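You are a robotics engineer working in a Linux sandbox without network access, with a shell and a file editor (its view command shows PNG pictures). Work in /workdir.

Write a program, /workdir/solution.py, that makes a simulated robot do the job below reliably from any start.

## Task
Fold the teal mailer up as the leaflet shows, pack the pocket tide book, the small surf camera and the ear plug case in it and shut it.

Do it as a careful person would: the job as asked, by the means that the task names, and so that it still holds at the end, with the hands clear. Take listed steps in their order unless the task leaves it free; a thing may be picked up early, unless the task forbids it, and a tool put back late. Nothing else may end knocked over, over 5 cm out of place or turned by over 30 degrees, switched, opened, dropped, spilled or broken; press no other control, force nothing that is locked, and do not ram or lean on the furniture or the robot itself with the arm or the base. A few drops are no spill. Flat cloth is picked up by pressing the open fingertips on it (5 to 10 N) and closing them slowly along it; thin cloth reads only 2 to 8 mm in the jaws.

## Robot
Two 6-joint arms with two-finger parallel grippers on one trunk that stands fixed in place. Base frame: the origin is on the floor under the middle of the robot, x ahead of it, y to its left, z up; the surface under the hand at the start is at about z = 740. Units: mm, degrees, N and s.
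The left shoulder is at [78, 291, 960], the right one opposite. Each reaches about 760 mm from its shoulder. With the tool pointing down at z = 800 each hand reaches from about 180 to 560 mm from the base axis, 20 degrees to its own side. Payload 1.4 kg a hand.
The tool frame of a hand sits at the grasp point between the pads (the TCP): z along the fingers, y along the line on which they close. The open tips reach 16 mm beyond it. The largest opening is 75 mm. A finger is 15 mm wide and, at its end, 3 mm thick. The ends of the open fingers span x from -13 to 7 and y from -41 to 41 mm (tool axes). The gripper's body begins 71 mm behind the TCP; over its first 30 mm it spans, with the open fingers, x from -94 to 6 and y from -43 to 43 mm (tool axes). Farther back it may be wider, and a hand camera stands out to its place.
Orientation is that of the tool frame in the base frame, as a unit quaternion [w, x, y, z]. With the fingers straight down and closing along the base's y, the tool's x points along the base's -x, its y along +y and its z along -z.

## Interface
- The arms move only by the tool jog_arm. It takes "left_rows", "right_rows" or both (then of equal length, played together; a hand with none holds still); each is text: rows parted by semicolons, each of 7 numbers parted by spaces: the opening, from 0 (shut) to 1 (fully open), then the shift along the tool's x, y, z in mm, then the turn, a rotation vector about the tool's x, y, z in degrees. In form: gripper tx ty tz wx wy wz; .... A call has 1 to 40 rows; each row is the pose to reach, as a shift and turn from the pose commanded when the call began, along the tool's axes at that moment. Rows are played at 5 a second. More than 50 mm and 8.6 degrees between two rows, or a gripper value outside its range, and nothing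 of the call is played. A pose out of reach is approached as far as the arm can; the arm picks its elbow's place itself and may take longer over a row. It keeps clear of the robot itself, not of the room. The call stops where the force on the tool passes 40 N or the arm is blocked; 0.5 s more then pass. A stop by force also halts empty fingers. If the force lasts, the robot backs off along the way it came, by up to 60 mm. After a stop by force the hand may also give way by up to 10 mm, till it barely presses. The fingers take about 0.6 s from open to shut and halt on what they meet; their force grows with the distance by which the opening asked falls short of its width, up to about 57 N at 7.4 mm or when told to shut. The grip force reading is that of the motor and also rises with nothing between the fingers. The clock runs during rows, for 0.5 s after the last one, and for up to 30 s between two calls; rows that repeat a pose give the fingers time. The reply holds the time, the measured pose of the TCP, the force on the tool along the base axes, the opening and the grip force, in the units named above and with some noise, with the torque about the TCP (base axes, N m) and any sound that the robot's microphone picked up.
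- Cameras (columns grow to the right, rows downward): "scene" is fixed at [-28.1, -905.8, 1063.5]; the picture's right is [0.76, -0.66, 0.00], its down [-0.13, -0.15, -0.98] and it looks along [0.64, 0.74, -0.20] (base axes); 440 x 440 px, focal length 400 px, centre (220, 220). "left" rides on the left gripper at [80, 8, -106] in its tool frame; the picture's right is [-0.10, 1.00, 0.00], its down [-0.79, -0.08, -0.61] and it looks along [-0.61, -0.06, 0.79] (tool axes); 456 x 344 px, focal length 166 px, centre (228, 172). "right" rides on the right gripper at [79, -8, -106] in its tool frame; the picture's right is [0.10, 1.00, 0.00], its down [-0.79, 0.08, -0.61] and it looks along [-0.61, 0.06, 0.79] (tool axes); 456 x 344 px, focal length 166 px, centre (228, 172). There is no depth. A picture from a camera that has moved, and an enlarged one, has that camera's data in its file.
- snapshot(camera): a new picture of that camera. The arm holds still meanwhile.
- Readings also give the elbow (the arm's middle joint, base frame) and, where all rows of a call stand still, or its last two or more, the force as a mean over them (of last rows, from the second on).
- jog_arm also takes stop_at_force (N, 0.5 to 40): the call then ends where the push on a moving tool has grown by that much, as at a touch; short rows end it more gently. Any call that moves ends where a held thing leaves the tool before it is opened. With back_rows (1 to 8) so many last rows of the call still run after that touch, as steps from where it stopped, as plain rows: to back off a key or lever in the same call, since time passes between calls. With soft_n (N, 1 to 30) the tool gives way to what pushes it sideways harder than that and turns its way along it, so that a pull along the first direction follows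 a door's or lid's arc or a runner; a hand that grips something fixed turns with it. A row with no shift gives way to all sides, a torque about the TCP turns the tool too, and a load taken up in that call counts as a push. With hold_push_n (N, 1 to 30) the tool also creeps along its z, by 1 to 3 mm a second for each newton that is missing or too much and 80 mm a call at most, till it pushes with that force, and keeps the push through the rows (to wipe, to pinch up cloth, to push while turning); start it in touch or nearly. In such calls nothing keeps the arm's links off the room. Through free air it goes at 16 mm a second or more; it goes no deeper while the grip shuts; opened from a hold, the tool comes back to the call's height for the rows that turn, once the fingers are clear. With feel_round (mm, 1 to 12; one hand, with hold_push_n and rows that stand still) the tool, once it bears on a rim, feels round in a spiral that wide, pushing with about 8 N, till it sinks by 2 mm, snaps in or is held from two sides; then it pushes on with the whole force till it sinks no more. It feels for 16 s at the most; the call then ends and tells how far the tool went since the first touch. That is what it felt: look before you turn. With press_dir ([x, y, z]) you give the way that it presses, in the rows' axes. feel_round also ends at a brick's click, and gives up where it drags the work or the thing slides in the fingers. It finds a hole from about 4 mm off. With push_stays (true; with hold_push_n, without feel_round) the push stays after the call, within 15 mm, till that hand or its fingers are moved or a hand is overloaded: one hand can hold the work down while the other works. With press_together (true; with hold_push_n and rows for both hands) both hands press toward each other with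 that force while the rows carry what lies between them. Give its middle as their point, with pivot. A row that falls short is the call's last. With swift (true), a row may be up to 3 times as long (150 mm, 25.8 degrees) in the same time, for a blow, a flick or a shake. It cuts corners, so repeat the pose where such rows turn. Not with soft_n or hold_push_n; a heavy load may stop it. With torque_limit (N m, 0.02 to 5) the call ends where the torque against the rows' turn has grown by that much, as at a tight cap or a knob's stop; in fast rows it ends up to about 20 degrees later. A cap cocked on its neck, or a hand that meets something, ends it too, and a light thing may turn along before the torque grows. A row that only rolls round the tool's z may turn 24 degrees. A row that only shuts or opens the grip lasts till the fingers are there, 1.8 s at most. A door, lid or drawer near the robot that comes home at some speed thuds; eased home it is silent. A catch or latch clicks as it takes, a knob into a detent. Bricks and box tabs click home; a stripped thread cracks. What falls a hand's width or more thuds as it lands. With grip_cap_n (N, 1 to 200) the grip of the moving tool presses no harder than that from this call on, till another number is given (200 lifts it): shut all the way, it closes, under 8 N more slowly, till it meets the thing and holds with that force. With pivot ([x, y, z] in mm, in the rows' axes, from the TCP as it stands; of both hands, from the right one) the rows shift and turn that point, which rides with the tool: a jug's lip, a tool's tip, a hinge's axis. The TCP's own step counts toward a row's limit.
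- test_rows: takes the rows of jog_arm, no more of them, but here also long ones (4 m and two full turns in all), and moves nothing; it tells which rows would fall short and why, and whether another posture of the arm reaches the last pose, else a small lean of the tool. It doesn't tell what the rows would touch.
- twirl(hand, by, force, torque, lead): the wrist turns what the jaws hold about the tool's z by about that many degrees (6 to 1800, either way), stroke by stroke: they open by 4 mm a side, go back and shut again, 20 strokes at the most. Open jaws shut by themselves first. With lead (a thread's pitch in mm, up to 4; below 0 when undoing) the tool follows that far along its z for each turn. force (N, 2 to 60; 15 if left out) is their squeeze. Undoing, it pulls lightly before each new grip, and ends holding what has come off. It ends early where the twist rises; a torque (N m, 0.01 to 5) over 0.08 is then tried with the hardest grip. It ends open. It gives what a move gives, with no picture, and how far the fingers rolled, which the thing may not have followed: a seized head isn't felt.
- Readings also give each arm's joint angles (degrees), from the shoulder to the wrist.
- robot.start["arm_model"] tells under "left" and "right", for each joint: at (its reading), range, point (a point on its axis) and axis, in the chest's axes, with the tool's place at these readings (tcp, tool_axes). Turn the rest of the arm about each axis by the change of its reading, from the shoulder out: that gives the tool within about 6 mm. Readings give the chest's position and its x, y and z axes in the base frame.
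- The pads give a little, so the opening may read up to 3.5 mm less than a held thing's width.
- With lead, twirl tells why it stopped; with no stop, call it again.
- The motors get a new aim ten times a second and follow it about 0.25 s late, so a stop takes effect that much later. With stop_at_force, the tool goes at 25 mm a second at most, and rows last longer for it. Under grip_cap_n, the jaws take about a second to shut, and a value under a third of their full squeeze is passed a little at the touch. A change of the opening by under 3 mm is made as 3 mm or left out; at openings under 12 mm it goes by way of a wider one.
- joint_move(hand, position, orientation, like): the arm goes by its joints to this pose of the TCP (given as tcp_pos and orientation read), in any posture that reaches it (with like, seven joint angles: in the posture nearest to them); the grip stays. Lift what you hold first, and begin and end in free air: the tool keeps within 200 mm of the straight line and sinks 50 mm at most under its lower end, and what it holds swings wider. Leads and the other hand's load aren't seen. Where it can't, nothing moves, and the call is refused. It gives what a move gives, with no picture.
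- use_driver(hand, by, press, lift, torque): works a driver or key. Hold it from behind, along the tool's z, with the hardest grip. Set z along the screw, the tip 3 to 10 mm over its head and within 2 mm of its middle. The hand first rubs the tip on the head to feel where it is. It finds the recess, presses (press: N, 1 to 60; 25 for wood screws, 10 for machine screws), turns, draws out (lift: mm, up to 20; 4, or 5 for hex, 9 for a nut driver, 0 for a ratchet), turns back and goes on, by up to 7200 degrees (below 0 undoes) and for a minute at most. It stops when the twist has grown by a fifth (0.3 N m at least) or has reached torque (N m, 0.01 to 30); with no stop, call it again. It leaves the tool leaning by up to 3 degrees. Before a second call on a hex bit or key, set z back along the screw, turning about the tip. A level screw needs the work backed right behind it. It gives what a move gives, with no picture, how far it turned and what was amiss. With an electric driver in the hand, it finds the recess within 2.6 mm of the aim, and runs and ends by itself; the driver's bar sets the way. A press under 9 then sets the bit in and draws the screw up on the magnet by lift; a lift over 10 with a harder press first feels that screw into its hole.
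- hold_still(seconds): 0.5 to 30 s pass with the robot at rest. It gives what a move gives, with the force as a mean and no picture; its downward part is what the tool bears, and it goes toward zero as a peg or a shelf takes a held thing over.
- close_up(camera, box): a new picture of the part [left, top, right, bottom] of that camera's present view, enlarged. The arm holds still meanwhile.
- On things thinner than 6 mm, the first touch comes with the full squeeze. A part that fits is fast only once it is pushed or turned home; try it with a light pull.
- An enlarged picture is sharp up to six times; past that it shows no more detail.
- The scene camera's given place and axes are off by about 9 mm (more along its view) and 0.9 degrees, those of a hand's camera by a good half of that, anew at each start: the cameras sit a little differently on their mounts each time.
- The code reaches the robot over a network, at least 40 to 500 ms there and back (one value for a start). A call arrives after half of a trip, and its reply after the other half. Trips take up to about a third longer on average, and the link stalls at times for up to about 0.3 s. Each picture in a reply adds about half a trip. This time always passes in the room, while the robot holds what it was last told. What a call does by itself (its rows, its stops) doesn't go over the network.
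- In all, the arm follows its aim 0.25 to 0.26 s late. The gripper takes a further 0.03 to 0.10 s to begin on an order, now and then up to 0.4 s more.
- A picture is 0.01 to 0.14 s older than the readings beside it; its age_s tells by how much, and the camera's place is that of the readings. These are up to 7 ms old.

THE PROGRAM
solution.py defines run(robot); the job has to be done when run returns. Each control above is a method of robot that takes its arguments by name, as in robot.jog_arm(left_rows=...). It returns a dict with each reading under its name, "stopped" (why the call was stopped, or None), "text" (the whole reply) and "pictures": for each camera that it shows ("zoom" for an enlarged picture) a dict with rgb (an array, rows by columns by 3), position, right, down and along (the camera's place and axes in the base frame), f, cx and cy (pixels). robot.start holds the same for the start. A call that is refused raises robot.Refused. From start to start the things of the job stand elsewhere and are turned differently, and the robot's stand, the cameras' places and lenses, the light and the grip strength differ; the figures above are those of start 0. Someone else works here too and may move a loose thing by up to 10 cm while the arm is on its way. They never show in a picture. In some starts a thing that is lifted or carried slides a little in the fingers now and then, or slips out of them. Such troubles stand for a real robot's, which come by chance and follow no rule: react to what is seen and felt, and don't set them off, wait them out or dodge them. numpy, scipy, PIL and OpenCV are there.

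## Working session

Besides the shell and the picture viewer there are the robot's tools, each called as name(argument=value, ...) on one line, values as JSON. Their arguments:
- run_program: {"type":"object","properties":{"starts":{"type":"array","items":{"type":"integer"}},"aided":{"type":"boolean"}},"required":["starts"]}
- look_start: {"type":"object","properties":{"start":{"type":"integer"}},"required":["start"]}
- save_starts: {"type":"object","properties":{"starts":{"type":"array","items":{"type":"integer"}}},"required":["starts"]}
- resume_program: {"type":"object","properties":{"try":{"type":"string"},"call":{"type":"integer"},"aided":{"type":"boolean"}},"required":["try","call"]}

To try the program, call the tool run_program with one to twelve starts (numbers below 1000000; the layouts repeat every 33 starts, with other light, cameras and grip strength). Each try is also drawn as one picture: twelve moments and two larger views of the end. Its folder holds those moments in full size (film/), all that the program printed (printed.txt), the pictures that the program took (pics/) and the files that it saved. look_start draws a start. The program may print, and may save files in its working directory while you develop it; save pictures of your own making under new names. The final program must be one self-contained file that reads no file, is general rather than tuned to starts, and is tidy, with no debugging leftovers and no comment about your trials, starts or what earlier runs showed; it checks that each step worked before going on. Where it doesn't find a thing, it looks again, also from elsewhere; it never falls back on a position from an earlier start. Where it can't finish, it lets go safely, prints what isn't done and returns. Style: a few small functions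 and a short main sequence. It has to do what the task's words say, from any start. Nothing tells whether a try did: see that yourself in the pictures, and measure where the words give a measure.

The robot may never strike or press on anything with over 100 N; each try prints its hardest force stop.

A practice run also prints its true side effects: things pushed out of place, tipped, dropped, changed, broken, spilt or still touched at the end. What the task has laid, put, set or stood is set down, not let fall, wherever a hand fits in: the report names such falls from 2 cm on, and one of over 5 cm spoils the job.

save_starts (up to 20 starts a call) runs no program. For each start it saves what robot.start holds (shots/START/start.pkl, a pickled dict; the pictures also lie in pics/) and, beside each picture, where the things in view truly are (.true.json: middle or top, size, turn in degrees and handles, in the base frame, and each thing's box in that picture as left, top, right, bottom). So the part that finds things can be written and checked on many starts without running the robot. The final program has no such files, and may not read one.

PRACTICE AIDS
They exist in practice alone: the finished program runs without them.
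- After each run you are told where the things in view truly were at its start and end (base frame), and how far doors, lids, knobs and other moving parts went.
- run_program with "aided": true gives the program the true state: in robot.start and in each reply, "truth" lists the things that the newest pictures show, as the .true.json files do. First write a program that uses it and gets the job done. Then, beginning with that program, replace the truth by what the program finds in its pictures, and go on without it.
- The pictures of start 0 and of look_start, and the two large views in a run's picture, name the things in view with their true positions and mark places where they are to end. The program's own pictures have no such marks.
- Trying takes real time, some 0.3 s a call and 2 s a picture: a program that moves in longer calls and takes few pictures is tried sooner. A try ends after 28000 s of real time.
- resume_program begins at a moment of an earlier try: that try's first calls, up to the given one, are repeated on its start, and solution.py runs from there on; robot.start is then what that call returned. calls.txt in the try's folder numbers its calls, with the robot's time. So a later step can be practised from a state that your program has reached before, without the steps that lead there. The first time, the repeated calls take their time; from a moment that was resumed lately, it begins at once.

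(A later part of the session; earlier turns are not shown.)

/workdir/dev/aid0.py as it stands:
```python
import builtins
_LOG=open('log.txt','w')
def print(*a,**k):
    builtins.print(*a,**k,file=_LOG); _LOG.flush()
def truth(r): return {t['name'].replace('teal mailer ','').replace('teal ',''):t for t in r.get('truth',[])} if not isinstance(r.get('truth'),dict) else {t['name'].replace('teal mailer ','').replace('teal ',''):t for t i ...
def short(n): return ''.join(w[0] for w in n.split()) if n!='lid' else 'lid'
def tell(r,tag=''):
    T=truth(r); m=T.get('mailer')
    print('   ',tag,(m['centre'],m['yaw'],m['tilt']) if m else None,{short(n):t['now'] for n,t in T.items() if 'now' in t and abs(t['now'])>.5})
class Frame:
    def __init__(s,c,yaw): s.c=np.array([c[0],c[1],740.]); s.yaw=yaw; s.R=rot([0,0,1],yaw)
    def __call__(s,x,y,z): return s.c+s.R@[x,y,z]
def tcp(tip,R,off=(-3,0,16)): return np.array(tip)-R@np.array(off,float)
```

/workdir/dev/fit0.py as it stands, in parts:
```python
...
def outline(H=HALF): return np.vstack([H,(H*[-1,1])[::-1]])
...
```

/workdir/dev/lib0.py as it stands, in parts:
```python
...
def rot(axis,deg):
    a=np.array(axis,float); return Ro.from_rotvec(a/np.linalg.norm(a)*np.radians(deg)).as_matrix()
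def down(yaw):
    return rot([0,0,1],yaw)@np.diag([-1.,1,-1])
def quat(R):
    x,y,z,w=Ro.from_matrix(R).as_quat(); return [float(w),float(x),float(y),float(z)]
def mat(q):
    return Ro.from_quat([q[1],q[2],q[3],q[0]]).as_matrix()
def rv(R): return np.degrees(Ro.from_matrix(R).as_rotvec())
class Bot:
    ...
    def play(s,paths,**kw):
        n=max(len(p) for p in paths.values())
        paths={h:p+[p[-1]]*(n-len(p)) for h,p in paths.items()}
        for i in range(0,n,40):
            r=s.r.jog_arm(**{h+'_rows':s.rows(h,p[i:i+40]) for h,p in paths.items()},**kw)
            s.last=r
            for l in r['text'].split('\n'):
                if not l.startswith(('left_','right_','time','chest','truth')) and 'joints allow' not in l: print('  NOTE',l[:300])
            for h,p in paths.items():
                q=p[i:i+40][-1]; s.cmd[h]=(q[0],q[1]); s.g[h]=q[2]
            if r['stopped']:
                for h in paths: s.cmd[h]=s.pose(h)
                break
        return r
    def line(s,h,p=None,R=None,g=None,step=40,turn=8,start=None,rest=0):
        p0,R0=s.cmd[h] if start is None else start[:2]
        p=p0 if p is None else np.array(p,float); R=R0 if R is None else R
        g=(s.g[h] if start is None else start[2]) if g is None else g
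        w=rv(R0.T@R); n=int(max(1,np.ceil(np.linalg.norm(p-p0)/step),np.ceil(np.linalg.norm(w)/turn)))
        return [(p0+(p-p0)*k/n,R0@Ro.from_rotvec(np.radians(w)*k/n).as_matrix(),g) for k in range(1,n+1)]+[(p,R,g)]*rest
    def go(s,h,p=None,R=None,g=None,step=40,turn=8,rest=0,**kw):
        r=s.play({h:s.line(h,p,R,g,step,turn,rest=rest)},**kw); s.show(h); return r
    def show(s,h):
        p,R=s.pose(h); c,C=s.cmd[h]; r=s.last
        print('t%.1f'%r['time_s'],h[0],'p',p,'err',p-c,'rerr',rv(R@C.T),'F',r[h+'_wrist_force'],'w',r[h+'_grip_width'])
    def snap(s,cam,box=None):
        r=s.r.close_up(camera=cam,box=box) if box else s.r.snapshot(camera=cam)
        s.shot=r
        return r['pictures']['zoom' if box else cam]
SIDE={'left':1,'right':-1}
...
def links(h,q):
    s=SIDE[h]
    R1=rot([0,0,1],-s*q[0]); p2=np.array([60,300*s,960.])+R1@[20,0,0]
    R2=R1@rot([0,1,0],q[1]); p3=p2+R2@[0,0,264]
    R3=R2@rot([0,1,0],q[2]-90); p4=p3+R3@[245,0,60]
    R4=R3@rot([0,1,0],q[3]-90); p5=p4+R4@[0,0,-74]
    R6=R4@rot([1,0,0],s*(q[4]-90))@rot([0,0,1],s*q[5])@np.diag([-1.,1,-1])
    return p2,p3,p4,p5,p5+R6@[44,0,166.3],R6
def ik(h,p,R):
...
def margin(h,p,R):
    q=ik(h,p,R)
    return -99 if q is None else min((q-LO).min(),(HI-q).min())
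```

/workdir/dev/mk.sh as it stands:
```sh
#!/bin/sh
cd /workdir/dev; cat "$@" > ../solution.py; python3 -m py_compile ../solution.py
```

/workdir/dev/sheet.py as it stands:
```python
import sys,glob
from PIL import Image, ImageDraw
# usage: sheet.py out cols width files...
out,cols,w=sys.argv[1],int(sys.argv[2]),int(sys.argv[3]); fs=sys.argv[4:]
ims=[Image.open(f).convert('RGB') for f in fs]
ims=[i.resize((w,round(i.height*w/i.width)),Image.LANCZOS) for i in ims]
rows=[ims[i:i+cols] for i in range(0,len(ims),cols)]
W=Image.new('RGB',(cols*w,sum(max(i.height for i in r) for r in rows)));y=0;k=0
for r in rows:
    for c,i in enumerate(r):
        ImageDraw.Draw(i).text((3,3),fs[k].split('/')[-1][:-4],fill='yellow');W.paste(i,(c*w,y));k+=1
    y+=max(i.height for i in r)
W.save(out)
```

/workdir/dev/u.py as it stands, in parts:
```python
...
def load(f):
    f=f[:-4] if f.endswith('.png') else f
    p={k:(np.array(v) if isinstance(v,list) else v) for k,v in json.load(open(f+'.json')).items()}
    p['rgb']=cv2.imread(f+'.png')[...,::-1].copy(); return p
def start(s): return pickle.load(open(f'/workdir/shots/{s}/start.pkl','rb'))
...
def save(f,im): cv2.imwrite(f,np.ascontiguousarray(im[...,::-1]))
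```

run_program(starts=[18], aided=true)

```text
start 18: the program ran to its end; ended at 91 s after 33 calls; force stops 0; side effects: lost mailer is still touched; picture: runs/011_start18/film.png
truly, at the start (base frame, mm): teal mailer middle [433.0, 79.0, 741.0], turned 175.0 degrees; pocket tide book middle [633.0, 312.0, 748.0], turned 135.0 degrees; teal mailer inside top [432.0, 75.0, 743.0], turned 175.0 degrees; small surf camera middle [420.0, -291.0, 752.0], turned 172.0 degrees; ear plug case middle [297.0, 305.0, 749.0], turned -176.0 degrees; teal mailer right back ear middle [315.0, 4.0, 741.0], turned to 0.0 degrees (shut 90.0, open 0.0); teal mailer right lid wing middle [316.0, -82.0, 741.0], turned to 0.0 degrees (shut 90.0, open 0.0); teal mailer right wall top middle [276.0, 92.0, 741.0], turned to -0.0 degrees (shut 90.0, open 0.0); teal mailer right inner wall middle [242.0, 95.0, 741.0], turned to -0.0 degrees (shut 90.0, open 0.0); teal mailer right outer wall middle [311.0, 89.0, 741.0], turned to -0.0 degrees (shut 90.0, open 0.0); teal mailer right front ear middle [329.0, 172.0, 741.0], turned to -0.0 degrees (shut 90.0, open 0.0); teal mailer back wall middle [426.0, -7.0, 741.0], turned to -0.0 degrees (shut 90.0, open 0.0); teal mailer lid middle [418.0, -90.0, 741.0], turned to -0.0 degrees (shut 90.0, open 0.0); teal mailer front wall middle [440.0, 164.0, 741.0], turned to 0.0 degrees (shut 90.0, open 0.0); teal mailer tuck flap middle [412.0, -170.0, 741.0], turned to -0.0 degrees (shut 90.0, open 0.0); teal mailer left lid wing middle [521.0, -99.0, 741.0], turned to 0.0 degrees (shut 90.0, open 0.0)
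truly, at the end (base frame, mm): teal mailer middle [437.0, 79.0, 741.0], turned 176.0 degrees; pocket tide book middle [633.0, 312.0, 748.0], turned 135.0 degrees; teal mailer inside top [436.0, 75.0, 743.0], turned 176.0 degrees; small surf camera middle [420.0, -291.0, 752.0], turned 172.0 degrees; ear plug case middle [297.0, 305.0, 749.0], turned -176.0 degrees; teal mailer front wall middle [443.0, 164.0, 742.0], turned to 0.2 degrees (shut 90.0, open 0.0); teal mailer back wall middle [430.0, -6.0, 741.0], turned to 0.0 degrees (shut 90.0, open 0.0); teal mailer right front ear middle [332.0, 172.0, 742.0], turned to 0.0 degrees (shut 90.0, open 0.0); teal mailer right outer wall middle [315.0, 89.0, 741.0], turned to 0.0 degrees (shut 90.0, open 0.0); teal mailer right back ear middle [319.0, 4.0, 742.0], turned to 0.0 degrees (shut 90.0, open 0.0); teal mailer right wall top middle [280.0, 91.0, 742.0], turned to -0.0 degrees (shut 90.0, open 0.0); teal mailer left outer wall middle [559.0, 70.0, 742.0], turned to 0.0 degrees (shut 90.0, open 0.0); teal mailer left front ear middle [554.0, 155.0, 742.0], turned to 0.0 degrees (shut 90.0, open 0.0); teal mailer left back ear middle [541.0, -13.0, 742.0], turned to 0.3 degrees (shut 90.0, open 0.0); teal mailer lid middle [424.0, -90.0, 742.0], turned to -0.0 degrees (shut 90.0, open 0.0); teal mailer right inner wall middle [246.0, 94.0, 742.0], turned to -0.0 degrees (shut 90.0, open 0.0)
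truly, parts that move: teal mailer right back ear turns from 90 (shut) to 0 (open) degrees: 0 at the start, 0 to 0 on the way, 0 at the end; teal mailer right lid wing turns from 90 (shut) to 0 (open) degrees: 0 at the start, 0 to 0 on the way, 0 at the end; teal mailer right wall top turns from 90 (shut) to 0 (open) degrees: -0 at the start, -0 to -0 on the way, -0 at the end; teal mailer right inner wall turns from 90 (shut) to 0 (open) degrees: -0 at the start, -0 to -0 on the way, -0 at the end; teal mailer right outer wall turns from 90 (shut) to 0 (open) degrees: -0 at the start, -0 to -0 on the way, 0 at the end; teal mailer right front ear turns from 90 (shut) to 0 (open) degrees: -0 at the start, -0 to -0 on the way, 0 at the end; teal mailer back wall turns from 90 (shut) to 0 (open) degrees: -0 at the start, -0 to -0 on the way, 0 at the end; teal mailer lid turns from 90 (shut) to 0 (open) degrees: -0 at the start, -0 to -0 on the way, -0 at the end
```

```bash
cd /workdir; R=$(ls -d runs/* | tail -1); cat $R/log.txt | tail -n +6;  python3 dev/sheet.py v/a.png 3 456 $(ls $R/pics/*.png | grep -v 000_)
```

```text
t11.7 l p [420.4 192.7 787.1] err [ 9.2 19.2  9.9] rerr [0.7 0.2 2.6] F [2.7, 10.0, 5.6] w 74.9
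     ([436.0, 78.0, 741.0], 176.0, 0) {}
t13.6 l p [414.4 191.2 788.8] err [  3.2  17.7 -13.4] rerr [ 3.1 -0.4  0.9] F [3.1, 8.4, -1.9] w 75.0
     ([436.0, 77.0, 741.0], 176.0, 0) {}
t15.4 l p [412.3 182.2 789.9] err [  2.1  20.1 -18.3] rerr [ 4.7 -0.9  0.5] F [3.1, 7.8, -1.9] w 75.0
     ([436.0, 77.0, 741.0], 176.0, 0) {'fw': 2.6}
t17.2 l p [412.1 174.  791.8] err [  3.   24.1 -20.4] rerr [ 5.5 -0.7  0.7] F [3.3, 7.4, -3.0] w 75.0
     ([436.0, 77.0, 741.0], 176.0, 0) {'fw': 8.0}
t19.1 l p [405.9 139.3 807.2] err [-2.1  2.1 -6.7] rerr [ 0.1  0.8 -0.1] F [2.0, 0.5, -1.5] w 75.0
     ([436.0, 77.0, 741.0], 176.0, 0) {}
t20.9 l p [404.7 124.7 807.8] err [-2.1  0.4 -5.7] rerr [-0.5  0.7 -0.1] F [3.3, 0.1, -2.4] w 75.0
     ([436.0, 78.0, 741.0], 176.0, 0) {}
t23.8 l p [410.  192.4 834.4] err [-3.  -1.9 -8. ] rerr [-0.   0.9  0.3] F [0.9, -0.9, -1.0] w 75.0
    released ([436.0, 78.0, 741.0], 176.0, 0) {}
t26.4 l p [412.1 231.9 755.5] err [-1.2 -0.7  4.2] rerr [ 0.7  0.2 -0.1] F [-3.1, -0.9, 1.5] w 0.0
t27.9 l p [414.3 205.3 756.4] err [ 4.9 17.5  0.1] rerr [ 1.5 -0.4  1.2] F [3.6, 9.1, 3.6] w 0.0
     ([436.0, 78.0, 741.0], 176.0, 0) {}
t30.0 l p [413.1 202.9 765.5] err [  5.1  31.1 -21. ] rerr [ 6.3 -1.3  0.5] F [3.0, 9.4, -3.3] w 0.0
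t31.0 l p [413.1 202.8 765.5] err [  5.1  31.  -21. ] rerr [ 6.3 -1.3  0.5] F [3.2, 8.7, -2.6] w 0.0
    50 ([436.0, 78.0, 741.0], 176.0, 0) {'fw': 6.7}
t32.9 l p [412.2 208.5 777.8] err [1.1 0.8 1.5] rerr [ 1.3 -0.7 -0.1] F [-3.3, -1.6, 1.4] w 0.0
    released ([436.0, 78.0, 741.0], 176.0, 0) {}
t35.3 l p [404.2 168.9 783.9] err [-3.3  3.  -6.8] rerr [ 0.8  1.1 -0.1] F [2.3, 0.7, -1.6] w 0.0
t36.6 l p [404.4 162.5 786.9] err [-2.5  3.2 -6.9] rerr [ 0.8  0.9 -0.1] F [3.5, 1.3, -1.8] w 0.0
    70 ([436.0, 78.0, 741.0], 176.0, 0) {}
t38.6 l p [412.7 206.7 778.2] err [ 1.6 -1.   1.9] rerr [ 0.5 -0.6  0.1] F [-2.3, -0.6, 0.5] w 0.0
    released ([437.0, 78.0, 741.0], 176.0, 0) {}
t41.1 l p [404.8 169.1 784.3] err [-2.7  3.2 -6.4] rerr [ 0.8  1.1 -0.1] F [3.0, 1.7, -1.2] w 0.0
t42.7 l p [403.8 148.  790.1] err [-1.8  3.1 -6.2] rerr [ 0.8  1.1 -0.2] F [3.7, 1.1, -1.3] w 0.0
    90 ([437.0, 78.0, 741.0], 176.0, 0) {}
t45.0 l p [411.6 207.1 778.6] err [ 0.5 -0.6  2.3] rerr [ 0.4 -0.6  0. ] F [-2.6, -1.0, 1.5] w 0.0
    released ([437.0, 78.0, 741.0], 176.0, 0) {}
t47.4 l p [404.4 169.1 783.8] err [-3.1  3.2 -6.9] rerr [ 0.8  1.1 -0.1] F [3.1, 1.5, -1.1] w 0.0
t49.4 l p [401.5 133.4 787.4] err [-2.9  2.8 -6.4] rerr [ 0.8  0.9 -0.1] F [3.1, 0.7, -0.7] w 0.0
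    110 ([437.0, 78.0, 741.0], 176.0, 0) {}
t51.9 l p [412.2 206.5 778.4] err [ 1.1 -1.2  2.1] rerr [ 0.4 -0.6  0. ] F [-3.3, -1.6, 1.4] w 0.0
    released ([437.0, 79.0, 741.0], 176.0, 0) {}
t54.3 l p [404.4 169.4 784.8] err [-3.1  3.5 -5.9] rerr [ 0.8  1.2 -0.1] F [3.0, 1.1, -1.2] w 0.0
t57.0 l p [400.8 120.9 780.7] err [-2.5  2.8 -5.8] rerr [ 0.6  1.  -0. ] F [2.7, 0.4, -0.8] w 0.0
    130 ([437.0, 79.0, 741.0], 176.0, 0) {}
t59.6 l p [413.8 205.6 779.8] err [ 2.7 -2.1  3.5] rerr [ 0.4 -0.7  0.1] F [-2.7, -1.4, 1.1] w 0.0
    released ([437.0, 79.0, 741.0], 176.0, 0) {}
    5s ([437.0, 79.0, 741.0], 176.0, 0) {}
    30s ([437.0, 79.0, 741.0], 176.0, 0) {}
```

```bash
cd /workdir; python3 - <<'E'
s=open('/workdir/dev/lib0.py').read()
s=s.replace("            if r['stopped']:\n","            s.log.append((dict(s.cmd),{k:v for k,v in r.items() if k not in('pictures','text')})); pickle.dump(s.log,open('log.pkl','wb'))\n            if r['stopped']:\n")
open('/workdir/dev/lib0.py','w').write(s)
E
cat > dev/e7.py <<'E'
def run(robot):
    b=Bot(robot); T=truth(robot.start); M=Frame(T['mailer']['centre'],T['mailer']['yaw'])
    b.go('left',[280,280,900],down(-60))
    RH=rot([1,0,0],30)@down(0)
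    b.go('right',tcp(M(10,0,60),RH),RH,g=0)
    b.go('right',tcp(M(10,0,-5),RH),step=15)
    b.go('right',tcp(M(14,0,-30),RH),step=15)
    RR=M.R@rot([1,0,0],35)@down(0)
    X=-75
    b.go('left',tcp(M(X,-140,60),RR),RR,g=0)
    b.go('left',tcp(M(X,-140,-20),RR),step=15)
    tell(b.go('left',tcp(M(X,-105,-20),RR),step=15))
    tell(b.go('left',tcp(M(X,-100,0),RR),step=5))
    for a in (15,30,45,60,75,90,105,120):
        for u in (min(a,45),a): r=b.play({'left':b.line('left',tcp(M(X,-52-45*np.cos(np.radians(u)),45*np.sin(np.radians(u))+3),RR),step=8,rest=1)})
        b.show('left');tell(r,a)
        b.play({'left':b.line('left',tcp(M(X,-125,-15 if a<50 else 20),RR),step=15,rest=3)}); tell(b.last,'released')
    tell(robot.hold_still(seconds=5),'5s')
    tell(robot.hold_still(seconds=25),'30s')
    b.snap('left')
E
dev/mk.sh lib0.py aid0.py e7.py
```

```text
(no output)
```

run_program(starts=[22], aided=true)

```text
start 22: the program ran to its end; ended at 96 s after 35 calls; force stops 0; side effects: lost mailer is still touched; picture: runs/012_start22/film.png
truly, at the start (base frame, mm): teal mailer middle [420.0, 56.0, 741.0], turned -75.0 degrees; pocket tide book middle [670.0, 356.0, 748.0], turned 61.0 degrees; teal mailer inside top [424.0, 57.0, 743.0], turned -75.0 degrees; small surf camera middle [629.0, -203.0, 752.0], turned -35.0 degrees; ear plug case middle [448.0, 497.0, 749.0], turned 91.0 degrees; teal mailer right front ear middle [367.0, -73.0, 741.0], turned to -0.0 degrees (shut 90.0, open 0.0); teal mailer front wall middle [338.0, 34.0, 741.0], turned to -0.0 degrees (shut 90.0, open 0.0); teal mailer left inner wall middle [371.0, 241.0, 741.0], turned to 0.0 degrees (shut 90.0, open 0.0); teal mailer left wall top middle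 [380.0, 208.0, 741.0], turned to 0.0 degrees (shut 90.0, open 0.0); teal mailer left front ear middle [310.0, 142.0, 741.0], turned to -0.0 degrees (shut 90.0, open 0.0); teal mailer left outer wall middle [389.0, 175.0, 741.0], turned to -0.0 degrees (shut 90.0, open 0.0); teal mailer right outer wall middle [451.0, -62.0, 741.0], turned to -0.0 degrees (shut 90.0, open 0.0); teal mailer right wall top middle [460.0, -96.0, 741.0], turned to 0.0 degrees (shut 90.0, open 0.0); teal mailer right inner wall middle [469.0, -129.0, 741.0], turned to 0.0 degrees (shut 90.0, open 0.0); teal mailer left back ear middle [473.0, 185.0, 741.0], turned to 0.0 degrees (shut 90.0, open 0.0); teal mailer right back ear middle [530.0, -30.0, 741.0], turned to 0.0 degrees (shut 90.0, open 0.0)
truly, at the end (base frame, mm): teal mailer middle [421.0, 58.0, 741.0], turned -75.0 degrees; pocket tide book middle [670.0, 356.0, 748.0], turned 61.0 degrees; teal mailer inside top [425.0, 59.0, 743.0], turned -75.0 degrees; small surf camera middle [629.0, -203.0, 752.0], turned -35.0 degrees; ear plug case middle [448.0, 497.0, 749.0], turned 91.0 degrees; teal mailer left front ear middle [311.0, 144.0, 742.0], turned to 0.0 degrees (shut 90.0, open 0.0); teal mailer back wall middle [504.0, 80.0, 741.0], turned to 0.0 degrees (shut 90.0, open 0.0); teal mailer front wall middle [338.0, 36.0, 742.0], turned to 0.0 degrees (shut 90.0, open 0.0); teal mailer right outer wall middle [452.0, -61.0, 741.0], turned to 0.0 degrees (shut 90.0, open 0.0); teal mailer right back ear middle [531.0, -28.0, 742.0], turned to 0.0 degrees (shut 90.0, open 0.0); teal mailer right front ear middle [368.0, -71.0, 742.0], turned to 0.0 degrees (shut 90.0, open 0.0); teal mailer right wall top middle [461.0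, -94.0, 742.0], turned to -0.0 degrees (shut 90.0, open 0.0); teal mailer left outer wall middle [390.0, 176.0, 742.0], turned to 0.0 degrees (shut 90.0, open 0.0); teal mailer left wall top middle [381.0, 210.0, 742.0], turned to -0.0 degrees (shut 90.0, open 0.0); teal mailer right inner wall middle [470.0, -127.0, 742.0], turned to -0.0 degrees (shut 90.0, open 0.0); teal mailer left back ear middle [474.0, 187.0, 742.0], turned to 0.0 degrees (shut 90.0, open 0.0)
truly, parts that move: teal mailer right front ear turns from 90 (shut) to 0 (open) degrees: -0 at the start, -0 to -0 on the way, 0 at the end; teal mailer front wall turns from 90 (shut) to 0 (open) degrees: -0 at the start, -0 to -0 on the way, 0 at the end; teal mailer left inner wall turns from 90 (shut) to 0 (open) degrees: 0 at the start, 0 to 0 on the way, 0 at the end; teal mailer left wall top turns from 90 (shut) to 0 (open) degrees: 0 at the start, 0 to 0 on the way, -0 at the end; teal mailer left front ear turns from 90 (shut) to 0 (open) degrees: -0 at the start, -0 to -0 on the way, 0 at the end; teal mailer left outer wall turns from 90 (shut) to 0 (open) degrees: -0 at the start, -0 to -0 on the way, 0 at the end; teal mailer right outer wall turns from 90 (shut) to 0 (open) degrees: -0 at the start, -0 to -0 on the way, 0 at the end; teal mailer right wall top turns from 90 (shut) to 0 (open) degrees: 0 at the start, 0 to 0 on the way, -0 at the end
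```

```bash
cd /workdir; R=$(ls -d runs/* | tail -1); cat $R/log.txt | tail -n +4
```

```text
t7.2 r p [423.4  41.5 765. ] err [ 2.8  7.  41.1] rerr [2.7 0.7 0.1] F [-1.0, -1.4, 8.3] w 0.0
t9.2 l p [252.2  96.3 813.4] err [-3.5  3.6  0.3] rerr [ 0.4  0.8 -0.2] F [-1.0, 3.7, 1.1] w 0.0
  NOTE left hand out of reach, approached as far as the arm can: row 5 (row 5: the arm would meet the robot's body; short by 14.0 mm and 0.0 degrees)
t11.0 l p [254.7  88.9 764.1] err [-1.  -3.8 31. ] rerr [-0.7  0.5 -0.1] F [-0.3, -1.9, 1.7] w 0.0
t12.4 l p [289.9 103.9 764.6] err [ 0.4  2.1 31.5] rerr [ 0.2 -0.3  0.3] F [-1.5, 0.1, -0.7] w 0.0
     ([420.0, 57.0, 741.0], -75.0, 0) {}
t14.2 l p [292.2 106.1 776.7] err [-2.2  3.  23.6] rerr [ 0.7 -0.2  0.3] F [-1.2, -0.3, -2.3] w 0.0
     ([420.0, 57.0, 741.0], -75.0, 0) {}
t16.7 l p [297.2 107.3 790.8] err [-1.5  3.  23. ] rerr [ 0.8 -0.1  0.3] F [-0.1, 0.1, -1.3] w 0.0
    15 ([420.0, 57.0, 741.0], -75.0, 0) {}
    released ([420.0, 57.0, 741.0], -75.0, 0) {}
t22.3 l p [300.9 109.8 802.4] err [-2.2  4.4 23.8] rerr [0.6 0.  0.4] F [-0.4, 0.1, -1.2] w 0.0
    30 ([420.0, 57.0, 741.0], -75.0, 0) {}
    released ([421.0, 57.0, 741.0], -75.0, 0) {}
t28.4 l p [308.2 110.3 811.2] err [-1.8  3.  23.3] rerr [0.6 0.  0.3] F [-0.7, -0.2, -2.3] w 0.0
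    45 ([421.0, 57.0, 741.0], -75.0, 0) {}
    released ([421.0, 57.0, 741.0], -75.0, 0) {}
t34.9 l p [318.  111.9 817.7] err [-1.   2.2 22.6] rerr [ 0.6 -0.   0.3] F [-0.7, -0.6, -2.3] w 0.0
    60 ([421.0, 57.0, 741.0], -75.0, 0) {}
    released ([421.0, 57.0, 741.0], -75.0, 0) {}
t40.9 l p [326.8 117.2 821.5] err [-2.7  4.7 21.9] rerr [0.9 0.2 0.4] F [0.3, 0.1, -1.2] w 0.0
    75 ([421.0, 57.0, 741.0], -75.0, 0) {}
    released ([421.0, 57.0, 741.0], -75.0, 0) {}
t47.4 l p [336.8 120.9 824.1] err [-3.9  5.4 23. ] rerr [1.3 0.6 0.3] F [-0.5, -0.9, -0.8] w 0.0
    90 ([421.0, 57.0, 741.0], -75.0, 0) {}
    released ([421.0, 57.0, 741.0], -75.0, 0) {}
t54.3 l p [346.3 125.2 822.3] err [-5.7  6.7 22.7] rerr [1.5 0.8 0.2] F [-1.4, 0.0, -0.4] w 0.0
    105 ([421.0, 57.0, 741.0], -75.0, 0) {}
    released ([421.0, 57.0, 741.0], -75.0, 0) {}
t61.4 l p [358.9 125.  823.7] err [-3.6  3.7 28.6] rerr [0.4 0.  0.4] F [-1.8, 1.0, 0.5] w 0.0
    120 ([421.0, 57.0, 741.0], -75.0, 0) {}
    released ([421.0, 58.0, 741.0], -75.0, 0) {}
    5s ([421.0, 58.0, 741.0], -75.0, 0) {}
    30s ([421.0, 58.0, 741.0], -75.0, 0) {}
```

```bash
cd /workdir
cat > dev/e8.py <<'E'
def run(robot):
    b=Bot(robot); T=truth(robot.start); M=Frame(T['mailer']['centre'],T['mailer']['yaw'])
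    rng=np.random.default_rng(1); data=[]
    for h in SIDE: b.go(h,[250,420*SIDE[h],930],down(0),g=1)
    for h,s in SIDE.items():
        data.append((h,dict(b.last),b.snap(h,[170,120,290,210]),None))
        n=0
        while n<22:
            R=rot([1,0,0],-s*rng.uniform(-10,65))@rot([0,1,0],rng.uniform(-35,15))@down(-s*rng.uniform(-30,120))
            p=M(0,30,0)+[rng.uniform(-80,50),s*rng.uniform(-30,150),rng.uniform(80,170)]
            if margin(h,p,R)<8 or links(h,ik(h,p,R))[2][2]<830 or links(h,ik(h,p,R))[2][0]>480: continue
            try: r=robot.joint_move(hand=h,position=list(p),orientation=quat(R))
            except robot.Refused as e: print('refused',p,str(e)[:100]); continue
            b.cmd[h]=(p,R); b.last=r
            b.go(h,p+rng.normal(0,10,3),R@Ro.from_rotvec(rng.normal(0,.05,3)).as_matrix(),rest=5)
            data.append((h,{k:v for k,v in b.last.items() if k not in('text','truth')},b.snap(h),b.cmd[h])); n+=1
        robot.joint_move(hand=h,position=[250,420*s,930],orientation=quat(down(0))); b.cmd[h]=(np.array([250,420*s,930.]),down(0))
    pickle.dump((T['mailer'],data),open('data.pkl','wb'))
    for h,s in SIDE.items():
        for lean in (0,45):
            R=rot([1,0,0],-s*lean)@down(0); c=np.array([340,s*330,740.]) if h=='left' else np.array([300,-170,740.])
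            b.go(h,tcp(c+[0,0,60],R),R,g=0)
            for d in ([0,0,-5],[0,0,-20],[10,0,-20],[-10,0,-20],[0,10,-20],[0,-10,-20],[0,0,-32],[0,0,-10],[0,0,60]): b.go(h,tcp(c+d,R),step=10,rest=5)
        b.go(h,[250,420*s,930],down(0))
E
dev/mk.sh lib0.py aid0.py e8.py
```

```text
(no output)
```

run_program(starts=[14,15], aided=true)

```text
start 14: the program ran to its end; ended at 255 s after 180 calls; force stops 0; side effects: none; picture: runs/013_start14/film.png
truly, at the start (base frame, mm): teal mailer middle [392.0, 20.0, 741.0], turned -118.0 degrees; pocket tide book middle [580.0, 266.0, 748.0], turned -95.0 degrees; teal mailer inside top [395.0, 19.0, 743.0], turned -118.0 degrees; small surf camera middle [382.0, -236.0, 752.0], turned 124.0 degrees; ear plug case middle [463.0, 360.0, 749.0], turned -7.0 degrees; teal mailer right outer wall middle [335.0, -88.0, 741.0], turned to -0.0 degrees (shut 90.0, open 0.0); teal mailer right wall top middle [319.0, -119.0, 741.0], turned to 0.0 degrees (shut 90.0, open 0.0); teal mailer right inner wall middle [303.0, -149.0, 741.0], turned to 0.0 degrees (shut 90.0, open 0.0); teal mailer right front ear middle [266.0, -39.0, 741.0], turned to -0.0 degrees (shut 90.0, open 0.0); teal mailer right back ear middle [415.0, -117.0, 741.0], turned to 0.0 degrees (shut 90.0, open 0.0); teal mailer front wall middle [316.0, 60.0, 741.0], turned to 0.0 degrees (shut 90.0, open 0.0); teal mailer back wall middle [468.0, -19.0, 741.0], turned to -0.0 degrees (shut 90.0, open 0.0); teal mailer right lid wing middle [494.0, -149.0, 741.0], turned to 0.0 degrees (shut 90.0, open 0.0); teal mailer lid middle [542.0, -58.0, 741.0], turned to -0.0 degrees (shut 90.0, open 0.0); teal mailer left front ear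 middle [369.0, 158.0, 741.0], turned to -0.0 degrees (shut 90.0, open 0.0); teal mailer left outer wall middle [449.0, 129.0, 741.0], turned to -0.0 degrees (shut 90.0, open 0.0)
truly, at the end (base frame, mm): teal mailer middle [392.0, 21.0, 742.0], turned -118.0 degrees; pocket tide book middle [580.0, 266.0, 748.0], turned -95.0 degrees; teal mailer inside top [396.0, 20.0, 743.0], turned -118.0 degrees; small surf camera middle [383.0, -235.0, 752.0], turned 124.0 degrees; ear plug case middle [463.0, 360.0, 749.0], turned -7.0 degrees; teal mailer right inner wall middle [303.0, -148.0, 742.0], turned to 0.0 degrees (shut 90.0, open 0.0); teal mailer left front ear middle [370.0, 159.0, 742.0], turned to 0.0 degrees (shut 90.0, open 0.0); teal mailer right wall top middle [319.0, -118.0, 742.0], turned to -0.0 degrees (shut 90.0, open 0.0); teal mailer left inner wall middle [482.0, 191.0, 742.0], turned to -0.0 degrees (shut 90.0, open 0.0); teal mailer right outer wall middle [335.0, -87.0, 742.0], turned to 0.0 degrees (shut 90.0, open 0.0); teal mailer right back ear middle [415.0, -116.0, 742.0], turned to 0.0 degrees (shut 90.0, open 0.0); teal mailer left wall top middle [466.0, 161.0, 742.0], turned to -0.0 degrees (shut 90.0, open 0.0); teal mailer left outer wall middle [449.0, 130.0, 742.0], turned to 0.0 degrees (shut 90.0, open 0.0); teal mailer right lid wing middle [494.0, -149.0, 742.0], turned to 0.0 degrees (shut 90.0, open 0.0); teal mailer front wall middle [317.0, 61.0, 742.0], turned to 0.0 degrees (shut 90.0, open 0.0); teal mailer right front ear middle [266.0, -38.0, 742.0], turned to -0.0 degrees (shut 90.0, open 0.0)
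truly, parts that move: teal mailer right outer wall turns from 90 (shut) to 0 (open) degrees: -0 at the start, -0 to -0 on the way, 0 at the end; teal mailer right wall top turns from 90 (shut) to 0 (open) degrees: 0 at the start, -0.1 to 0 on the way, -0 at the end; teal mailer right inner wall turns from 90 (shut) to 0 (open) degrees: 0 at the start, 0 to 0.1 on the way, 0 at the end; teal mailer right front ear turns from 90 (shut) to 0 (open) degrees: -0 at the start, -0 to -0 on the way, -0 at the end; teal mailer right back ear turns from 90 (shut) to 0 (open) degrees: 0 at the start, 0 to 0 on the way, 0 at the end; teal mailer front wall turns from 90 (shut) to 0 (open) degrees: 0 at the start, 0 to 0 on the way, 0 at the end; teal mailer back wall turns from 90 (shut) to 0 (open) degrees: -0 at the start, -0 to -0 on the way, -0 at the end; teal mailer right lid wing turns from 90 (shut) to 0 (open) degrees: 0 at the start, 0 to 0 on the way, 0 at the end

start 15: the program ran to its end; ended at 235 s after 180 calls; force stops 0; side effects: none; picture: runs/013_start15/film.png
truly, at the start (base frame, mm): teal mailer middle [397.0, -41.0, 741.0], turned -68.0 degrees; pocket tide book middle [405.0, 311.0, 748.0], turned -29.0 degrees; teal mailer inside top [400.0, -39.0, 743.0], turned -68.0 degrees; small surf camera middle [312.0, -288.0, 752.0], turned -96.0 degrees; ear plug case middle [463.0, 197.0, 749.0], turned 22.0 degrees; teal mailer front wall middle [317.0, -72.0, 741.0], turned to 0.0 degrees (shut 90.0, open 0.0); teal mailer right front ear middle [360.0, -175.0, 741.0], turned to -0.0 degrees (shut 90.0, open 0.0); teal mailer right outer wall middle [442.0, -154.0, 741.0], turned to -0.0 degrees (shut 90.0, open 0.0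); teal mailer right wall top middle [455.0, -187.0, 741.0], turned to 0.0 degrees (shut 90.0, open 0.0); teal mailer left inner wall middle [326.0, 137.0, 741.0], turned to 0.0 degrees (shut 90.0, open 0.0); teal mailer left front ear middle [277.0, 32.0, 741.0], turned to -0.0 degrees (shut 90.0, open 0.0); teal mailer left wall top middle [338.0, 106.0, 741.0], turned to 0.0 degrees (shut 90.0, open 0.0); teal mailer left outer wall middle [351.0, 73.0, 741.0], turned to -0.0 degrees (shut 90.0, open 0.0); teal mailer right inner wall middle [467.0, -219.0, 741.0], turned to 0.0 degrees (shut 90.0, open 0.0); teal mailer back wall middle [476.0, -9.0, 741.0], turned to -0.0 degrees (shut 90.0, open 0.0); teal mailer right back ear middle [516.0, -113.0, 741.0], turned to 0.0 degrees (shut 90.0, open 0.0)
truly, at the end (base frame, mm): teal mailer middle [397.0, -41.0, 741.0], turned -68.0 degrees; pocket tide book middle [489.0, 271.0, 748.0], turned -25.0 degrees; teal mailer inside top [400.0, -39.0, 743.0], turned -68.0 degrees; small surf camera middle [312.0, -288.0, 752.0], turned -96.0 degrees; ear plug case middle [463.0, 197.0, 749.0], turned 22.0 degrees; teal mailer right front ear middle [360.0, -175.0, 741.0], turned to -0.0 degrees (shut 90.0, open 0.0); teal mailer right inner wall middle [467.0, -219.0, 741.0], turned to 0.0 degrees (shut 90.0, open 0.0); teal mailer left inner wall middle [326.0, 137.0, 741.0], turned to 0.0 degrees (shut 90.0, open 0.0); teal mailer right wall top middle [455.0, -187.0, 741.0], turned to 0.0 degrees (shut 90.0, open 0.0); teal mailer right outer wall middle [442.0, -154.0, 741.0], turned to -0.0 degrees (shut 90.0, open 0.0); teal mailer left wall top middle [338.0, 106.0, 741.0], turned to 0.0 degrees (shut 90.0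, open 0.0); teal mailer front wall middle [317.0, -72.0, 741.0], turned to 0.0 degrees (shut 90.0, open 0.0); teal mailer left outer wall middle [351.0, 73.0, 741.0], turned to -0.0 degrees (shut 90.0, open 0.0); teal mailer left back ear middle [434.0, 94.0, 741.0], turned to 0.0 degrees (shut 90.0, open 0.0); teal mailer left front ear middle [277.0, 32.0, 741.0], turned to -0.0 degrees (shut 90.0, open 0.0); teal mailer right back ear middle [516.0, -113.0, 741.0], turned to 0.0 degrees (shut 90.0, open 0.0)
truly, parts that move: teal mailer front wall turns from 90 (shut) to 0 (open) degrees: 0 at the start, 0 to 0 on the way, 0 at the end; teal mailer right front ear turns from 90 (shut) to 0 (open) degrees: -0 at the start, -0 to -0 on the way, -0 at the end; teal mailer right outer wall turns from 90 (shut) to 0 (open) degrees: -0 at the start, -0 to -0 on the way, -0 at the end; teal mailer right wall top turns from 90 (shut) to 0 (open) degrees: 0 at the start, 0 to 0 on the way, 0 at the end; teal mailer left inner wall turns from 90 (shut) to 0 (open) degrees: 0 at the start, 0 to 0 on the way, 0 at the end; teal mailer left front ear turns from 90 (shut) to 0 (open) degrees: -0 at the start, -0 to -0 on the way, -0 at the end; teal mailer left wall top turns from 90 (shut) to 0 (open) degrees: 0 at the start, 0 to 0 on the way, 0 at the end; teal mailer left outer wall turns from 90 (shut) to 0 (open) degrees: -0 at the start, -0 to -0 on the way, -0 at the end
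```

```bash
cd /workdir; cat > dev/an1.py <<'E'
import sys; sys.path.insert(0,'/workdir/dev')
from lib0 import *; from fit0 import *
from scipy.optimize import least_squares
np.set_printoptions(precision=2,suppress=True,linewidth=170)
def jac(h,q):
    p,R=links(h,q)[4:]; J=np.zeros((6,6))
    for i in range(6):
        d=q.copy(); d[i]+=.01; p2,R2=links(h,d)[4:]; J[:3,i]=(p2-p)/1000/np.radians(.01); J[3:,i]=rv(R2@R.T)/.01
    return J
if __name__=='__main__':
  for run in ['013_start14','013_start15']:
    L=pickle.load(open(f'runs/{run}/log.pkl','rb')); print(run, [l for l in open(f'runs/{run}/log.txt') if 'NOTE' in l or 'refus' in l][:3])
    for h in SIDE:
        E=[];Tq=[];prev=None
        for cmd,r in L:
            if prev is not None and np.allclose(prev,cmd[h][0]): continue
            prev=cmd[h][0]
            q=ik(h,r[h+'_tcp_pos'],mat(r[h+'_orientation'])); qc=ik(h,*cmd[h])
            if abs(qc-q).max()>12: continue
            F=r.get(h+'_mean force',r[h+'_wrist_force'])
            E.append(qc-q); Tq.append(-jac(h,q).T@np.r_[F,r[h+'_wrist_torque']])
        E=np.array(E);Tq=np.array(Tq)
        K=[np.polyfit(np.radians(E[:,i]),Tq[:,i],1) for i in range(6)]
        print(h,'K',np.array(K)[:,0],'off',np.array(K)[:,1]); print('  free err deg lo',np.percentile(E[1:23],10,axis=0),'hi',np.percentile(E[1:23],90,axis=0))
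E
python3 dev/an1.py
cat > dev/an2.py <<'E'
import sys; sys.path.insert(0,'/workdir/dev')
from an1 import *
out={}
for run in ['013_start14','013_start15']:
    m,data=pickle.load(open(f'runs/{run}/data.pkl','rb')); Rm=rot([0,0,1],m['yaw']); c=np.array([*m['centre'][:2],740]); poly=outline()
    for h in SIDE:
        D=[]
        for hh,r,p,cmd in data:
            if hh!=h or cmd is None: continue
            C=cam(p); R,t,obs,f=fit([p],C.T@Rm,C.T@(c-p['position']),poly,(20,14,8,5,4,4))
            n=(abs(f)<.7).sum()
            if n<110 or n<.75*len(f): continue
            Ct=Rm@R.T; pt=c-Ct@t; tp=np.array(r[h+'_tcp_pos']); tR=mat(r[h+'_orientation'])
            D.append(dict(q=ik(h,tp,tR),qc=ik(h,*cmd),Ct=Ct,pt=pt,co=tR.T@(p['position']-tp),cR=tR.T@C,C=C,p=p['position']))
        out[run,h]=D
        print(run,h,len(D),D[0]['co'])
        for d in D[:5]: print('   ',d['q'],d['pt']-d['p'],rv(d['Ct']@d['C'].T))
pickle.dump(out,open('dev/cal.pkl','wb'))
E
python3 dev/an2.py
```

```text
013_start14 []
left K [68.72 54.32 83.81 11.62  7.56  6.95] off [-0.05  0.22 -0.02 -0.08  0.02 -0.01]
  free err deg lo [-0.31 -0.85 -0.79 -0.56 -0.52 -0.4 ] hi [0.36 0.92 0.52 0.49 0.56 0.54]
right K [55.44 51.4  82.74  9.63 10.45  9.12] off [ 0.05  0.25  0.03 -0.07 -0.03 -0.02]
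  free err deg lo [-0.38 -1.12 -0.71 -0.69 -0.56 -0.52] hi [0.36 1.03 0.5  0.82 0.66 0.64]
013_start15 []
left K [66.59 45.36 82.71  7.57  5.33  6.66] off [-0.05  0.2   0.06 -0.15  0.02 -0.02]
  free err deg lo [-0.3  -0.93 -1.09 -0.79 -0.66 -0.48] hi [0.31 1.12 0.48 1.09 0.68 0.47]
right K [68.75 46.01 87.32  6.87 10.19  8.67] off [ 0.02  0.24 -0.07 -0.14 -0.02 -0.01]
  free err deg lo [-0.27 -1.3  -0.93 -0.84 -0.65 -0.56] hi [0.23 1.09 0.5  0.94 0.53 0.64]
013_start14 left 22 [  80.39    7.01 -106.72]
    [ 16.04   4.95 140.62  -2.51  47.07 -14.47] [ 0.45 -5.57  5.87] [-0.14 -3.32 -0.86]
    [ 51.4   17.84 102.63  40.34 104.64 -33.29] [-7.28 -9.54 -3.76] [-1.02 -1.68 -1.62]
    [ 31.16  35.5   93.98  46.92  90.45 -53.67] [-4.91 -9.78  0.32] [-0.49 -1.76 -1.2 ]
    [ 25.89  44.51  75.34  62.85  81.03 -20.66] [-2.87 -9.69 -3.35] [-0.86 -2.68 -1.57]
    [ 28.41  14.34 109.47  44.7   53.27 -80.99] [-4.14 -5.03  4.28] [-1.43 -2.67 -1.65]
013_start14 right 21 [  79.77   -8.71 -105.54]
    [ 29.56  23.4   94.57  30.76 103.97  44.65] [-5.47 -0.9  -1.1 ] [-3.42 -0.26  2.3 ]
    [ 14.06  24.12 104.48  36.13  62.92 -14.04] [ 2.26 -2.47  5.84] [-1.68 -1.36  2.73]
    [ 36.48   9.81 139.93 -13.72  82.61  69.92] [-2.93 -0.36 -1.71] [-3.77 -1.39  1.6 ]
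    [24.39 43.79 97.17 18.72 44.95 33.52] [-0.15 -6.58 -1.08] [-1.29 -2.5   1.67]
    [ 38.51  54.45  50.48  78.81  75.99 -11.52] [5.78 0.99 6.16] [-0.82 -1.01  3.28]
013_start15 left 21 [  79.1     7.81 -105.77]
    [ 22.46   8.16 137.81  -7.11  51.34  -7.68] [ 4.85  1.38 -2.42] [ 2.91  1.   -0.81]
    [ 54.    24.57  93.04  43.7  105.25 -30.82] [10.04  1.4   2.03] [ 4.95  1.23 -1.37]
    [ 34.98  40.47  85.14  50.56  91.   -49.87] [8.67 1.19 3.24] [ 3.63  2.19 -2.13]
    [ 29.58  49.53  66.04  66.17  80.69 -17.  ] [ 9.18 -1.21  3.74] [ 2.54  2.31 -2.35]
    [ 32.94  18.74 104.24  42.35  54.36 -75.81] [ 3.05  2.82 -5.25] [ 2.54  0.76 -1.23]
013_start15 right 22 [  80.51   -7.49 -105.2 ]
    [ 24.71  21.15  97.83  28.88 101.26  40.46] [ 9.85 -8.45  3.96] [-2.34  4.27  1.37]
    [  8.63  24.65 103.59  39.27  61.29 -19.84] [15.09  0.28  6.24] [0.06 4.37 1.26]
    [ 32.46  55.65  64.85  57.29  64.46 -32.07] [15.94 -3.4   3.95] [-1.86  4.08  1.61]
    [ 30.     7.11 142.54 -12.49  78.11  65.09] [ 17.19 -16.68  -8.2 ] [-1.9   3.62  1.44]
    [19.62 42.94 98.25 22.94 43.48 27.48] [ 22.65 -10.44   0.89] [-0.4   4.23  1.31]
```

```bash
cd /workdir; cat > dev/an3.py <<'E'
import sys; sys.path.insert(0,'/workdir/dev')
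from an1 import *
out=pickle.load(open('dev/cal.pkl','rb'))
def grav(h,q):
    # rough gravity torques
    def U(q):
        p2,p3,p4,p5,p,R=links(h,q); return 9.81e-3*(1.2*(p2[2]+p3[2])/2+1.0*(p3[2]*.4+p4[2]*.6)+.45*p5[2]+.8*(p5+R@[5,0,70])[2])
    return np.array([(U(q+.01*np.eye(6)[i])-U(q))/np.radians(.01) for i in range(6)])
for (run,h),D in out.items():
    G=np.array([grav(h,d['q']) for d in D]); E=np.array([d['qc']-d['q'] for d in D]); Q=np.array([d['q'] for d in D])
    def res(x,mode):
        r=[]
        for d,g,e in zip(D,G,E):
            dq=x[:6].copy()
            if 'g' in mode: dq=dq+x[12:18]*g
            if 'b' in mode: dq=dq+x[18:24]*np.tanh(e/.2)
            if 's' in mode: dq=dq+x[24:30]*(d['q']-Q.mean(0))/30
            if 'p' in mode: dq=dq+x[36:42]*np.tanh(g/.1)
            p,R=links(h,d['q']+dq)[4:]
            pc=p+R@(d['co']+x[6:9]); C=R@Ro.from_rotvec(np.radians(x[9:12])).as_matrix()@d['cR']
            if 'w' in mode:
                W=Ro.from_rotvec(np.radians(x[33:36])).as_matrix(); o=np.array([400,0,740]); pc=o+W@(pc-o)+x[30:33]; C=W@C
            # error measured at the finger tip
            tip=d['cR'].T@(np.array([0,0,16])-d['co'])
            r.append(np.r_[pc+C@tip-d['pt']-d['Ct']@tip,3*rv(C@d['Ct'].T)])
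        return np.r_[np.ravel(r),x[:6]/5,x[6:9]/4,x[9:12]/.5,x[12:]/5]
    for mode in ['','w','wg','wb','ws','wgb','wgbp']:
        r=least_squares(res,np.zeros(42),args=(mode,)); f=r.fun[:6*len(D)].reshape(-1,6); x=r.x
        print(run[-2:],h[0],mode.ljust(5),f.std(0)/[1,1,1,3,3,3],*((x[:6],x[6:12],'\n   g',x[12:18],'b',x[18:24],'w',x[30:36]) if mode=='wgb' else ()))
E
python3 dev/an3.py
```

```text
14 l       [1.47 1.93 1.92 0.24 0.25 0.44]
14 l w     [1.29 1.91 0.94 0.25 0.24 0.35]
14 l wg    [1.16 1.54 0.82 0.3  0.29 0.35]
14 l wb    [1.17 1.63 0.95 0.24 0.24 0.28]
14 l ws    [1.11 1.34 0.81 0.28 0.26 0.38]
14 l wgb   [1.06 1.39 0.81 0.27 0.29 0.28] [ 0.18 -1.17  1.02 -2.02 -0.79 -1.02] [-4.69 -3.52 -2.1   0.09 -0.26  0.13] 
   g [-0.   -0.13  0.05  0.06 -0.65 -2.84] b [-0.17 -0.03 -0.02 -0.04 -0.02 -0.09] w [-0.33  0.26  0.15  0.56 -0.97 -0.04]
14 l wgbp  [1.05 1.38 0.81 0.28 0.29 0.28]
14 r       [1.5  2.19 1.42 0.23 0.26 0.34]
14 r w     [0.87 1.51 1.05 0.2  0.18 0.34]
14 r wg    [0.78 1.5  0.99 0.21 0.19 0.33]
14 r wb    [0.79 1.16 0.97 0.2  0.17 0.27]
14 r ws    [0.79 1.41 1.06 0.22 0.19 0.3 ]
14 r wgb   [0.71 1.12 0.91 0.22 0.18 0.27] [-0.17  0.02 -0.01  0.39  0.49 -3.35] [ 1.89  2.77 -7.18  0.39 -0.3  -0.14] 
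   g [ 0.   -0.03 -0.06 -0.25  0.43 -3.65] b [-0.2  -0.05  0.04  0.03 -0.04 -0.15] w [ 3.98  3.49  0.22 -0.47 -0.25 -0.13]
14 r wgbp  [0.69 1.14 0.92 0.21 0.16 0.25]
15 l       [2.3  2.96 2.57 0.32 0.25 0.43]
15 l w     [1.27 1.78 0.89 0.28 0.21 0.38]
15 l wg    [1.24 1.65 0.84 0.31 0.2  0.38]
15 l wb    [1.1  1.75 0.69 0.28 0.21 0.32]
15 l ws    [1.34 1.43 0.88 0.29 0.2  0.36]
15 l wgb   [1.05 1.55 0.6  0.32 0.22 0.33] [-1.17 -0.13 -0.51  3.2   0.32 -2.31] [ 0.24 -3.63 -1.07 -0.11  0.32  0.15] 
   g [-0.   -0.05 -0.11 -0.36  0.23 -1.1 ] b [-0.15 -0.09 -0.11 -0.09  0.    0.01] w [ 9.78 -8.47 -3.4   0.53 -0.52 -0.79]
15 l wgbp  [0.97 1.52 0.6  0.33 0.23 0.32]
15 r       [2.26 5.42 2.62 0.42 0.61 0.27]
15 r w     [1.46 1.76 1.21 0.26 0.23 0.28]
15 r wg    [1.26 1.62 1.08 0.26 0.23 0.27]
15 r wb    [1.24 1.55 0.96 0.3  0.21 0.28]
15 r ws    [1.2  1.4  1.13 0.26 0.24 0.34]
15 r wgb   [1.1  1.45 0.87 0.29 0.2  0.26] [-2.18 -1.37  0.97  4.72 -0.59 -0.68] [-8.73 -1.48 -1.53 -0.25 -0.01  0.06] 
   g [ 0.   -0.15 -0.03 -0.15  0.26  0.21] b [-0.2  -0.1  -0.07 -0.06 -0.07  0.01] w [15.64 14.31 -0.61  0.09 -1.16  2.73]
15 r wgbp  [1.1  1.42 0.84 0.28 0.21 0.26]
```

```bash
cd /workdir
python3 - <<'E'
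import sys; sys.path.insert(0,'/workdir/dev')
from lib0 import *; from fit0 import *
def ray(p,u,v): d=cam(p)@[(u-p['cx'])/p['f'],(v-p['cy'])/p['f'],1]; return p['position'],d/np.linalg.norm(d)
def tri(rs):
    A=sum(np.eye(3)-np.outer(d,d) for o,d in rs); b=sum((np.eye(3)-np.outer(d,d))@o for o,d in rs); return np.linalg.solve(A,b)
S=lambda s:start(s)['pictures']['scene']
print('slab top',tri([ray(S(0),84,316),ray(S(7),98,353),ray(S(9),122,362),ray(S(12),168,317)]),'bottom',tri([ray(S(0),86,361),ray(S(7),98,393),ray(S(12),168,350)]))
d='runs/006_start22/pics/'
out=[]
for n,tp,R,ax in [('014_zoom',[329.5,-37.6,960.5],down(0),1),('018_zoom',[330.3,-40.9,954.9],down(90),0),('021_zoom',[328.9,-38,955.6],down(0),1)]:
    p=load(d+n); s=4
    A,Z=np.meshgrid(np.arange(-110,70,1/s) if ax==1 else np.arange(-90,90,1/s),np.arange(-130,50,1/s))
    L=np.stack([A,0*A+(38 if n[:3]=='014' else 0),Z],-1) if ax==1 else np.stack([0*A,A,Z],-1)
    uv=px(p,(L@R.T+tp-p['position'])@cam(p)).astype('f4'); im=cv2.remap(p['rgb'],uv[...,0],uv[...,1],cv2.INTER_CUBIC)
    im=(255*(im/255.)**.55).astype('u1')
    im[::40,::40]=255;im[1::40,::40]=255;im[::40,1::40]=255;im[1::40,1::40]=255
    out.append(im[:, :])
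save('v/a.png',cv2.resize(np.hstack(out),None,fx=.8,fy=.8,interpolation=cv2.INTER_AREA))
E
```

```text
slab top [ 161.52 -443.61  839.27] bottom [ 150.54 -461.65  789.31]
```

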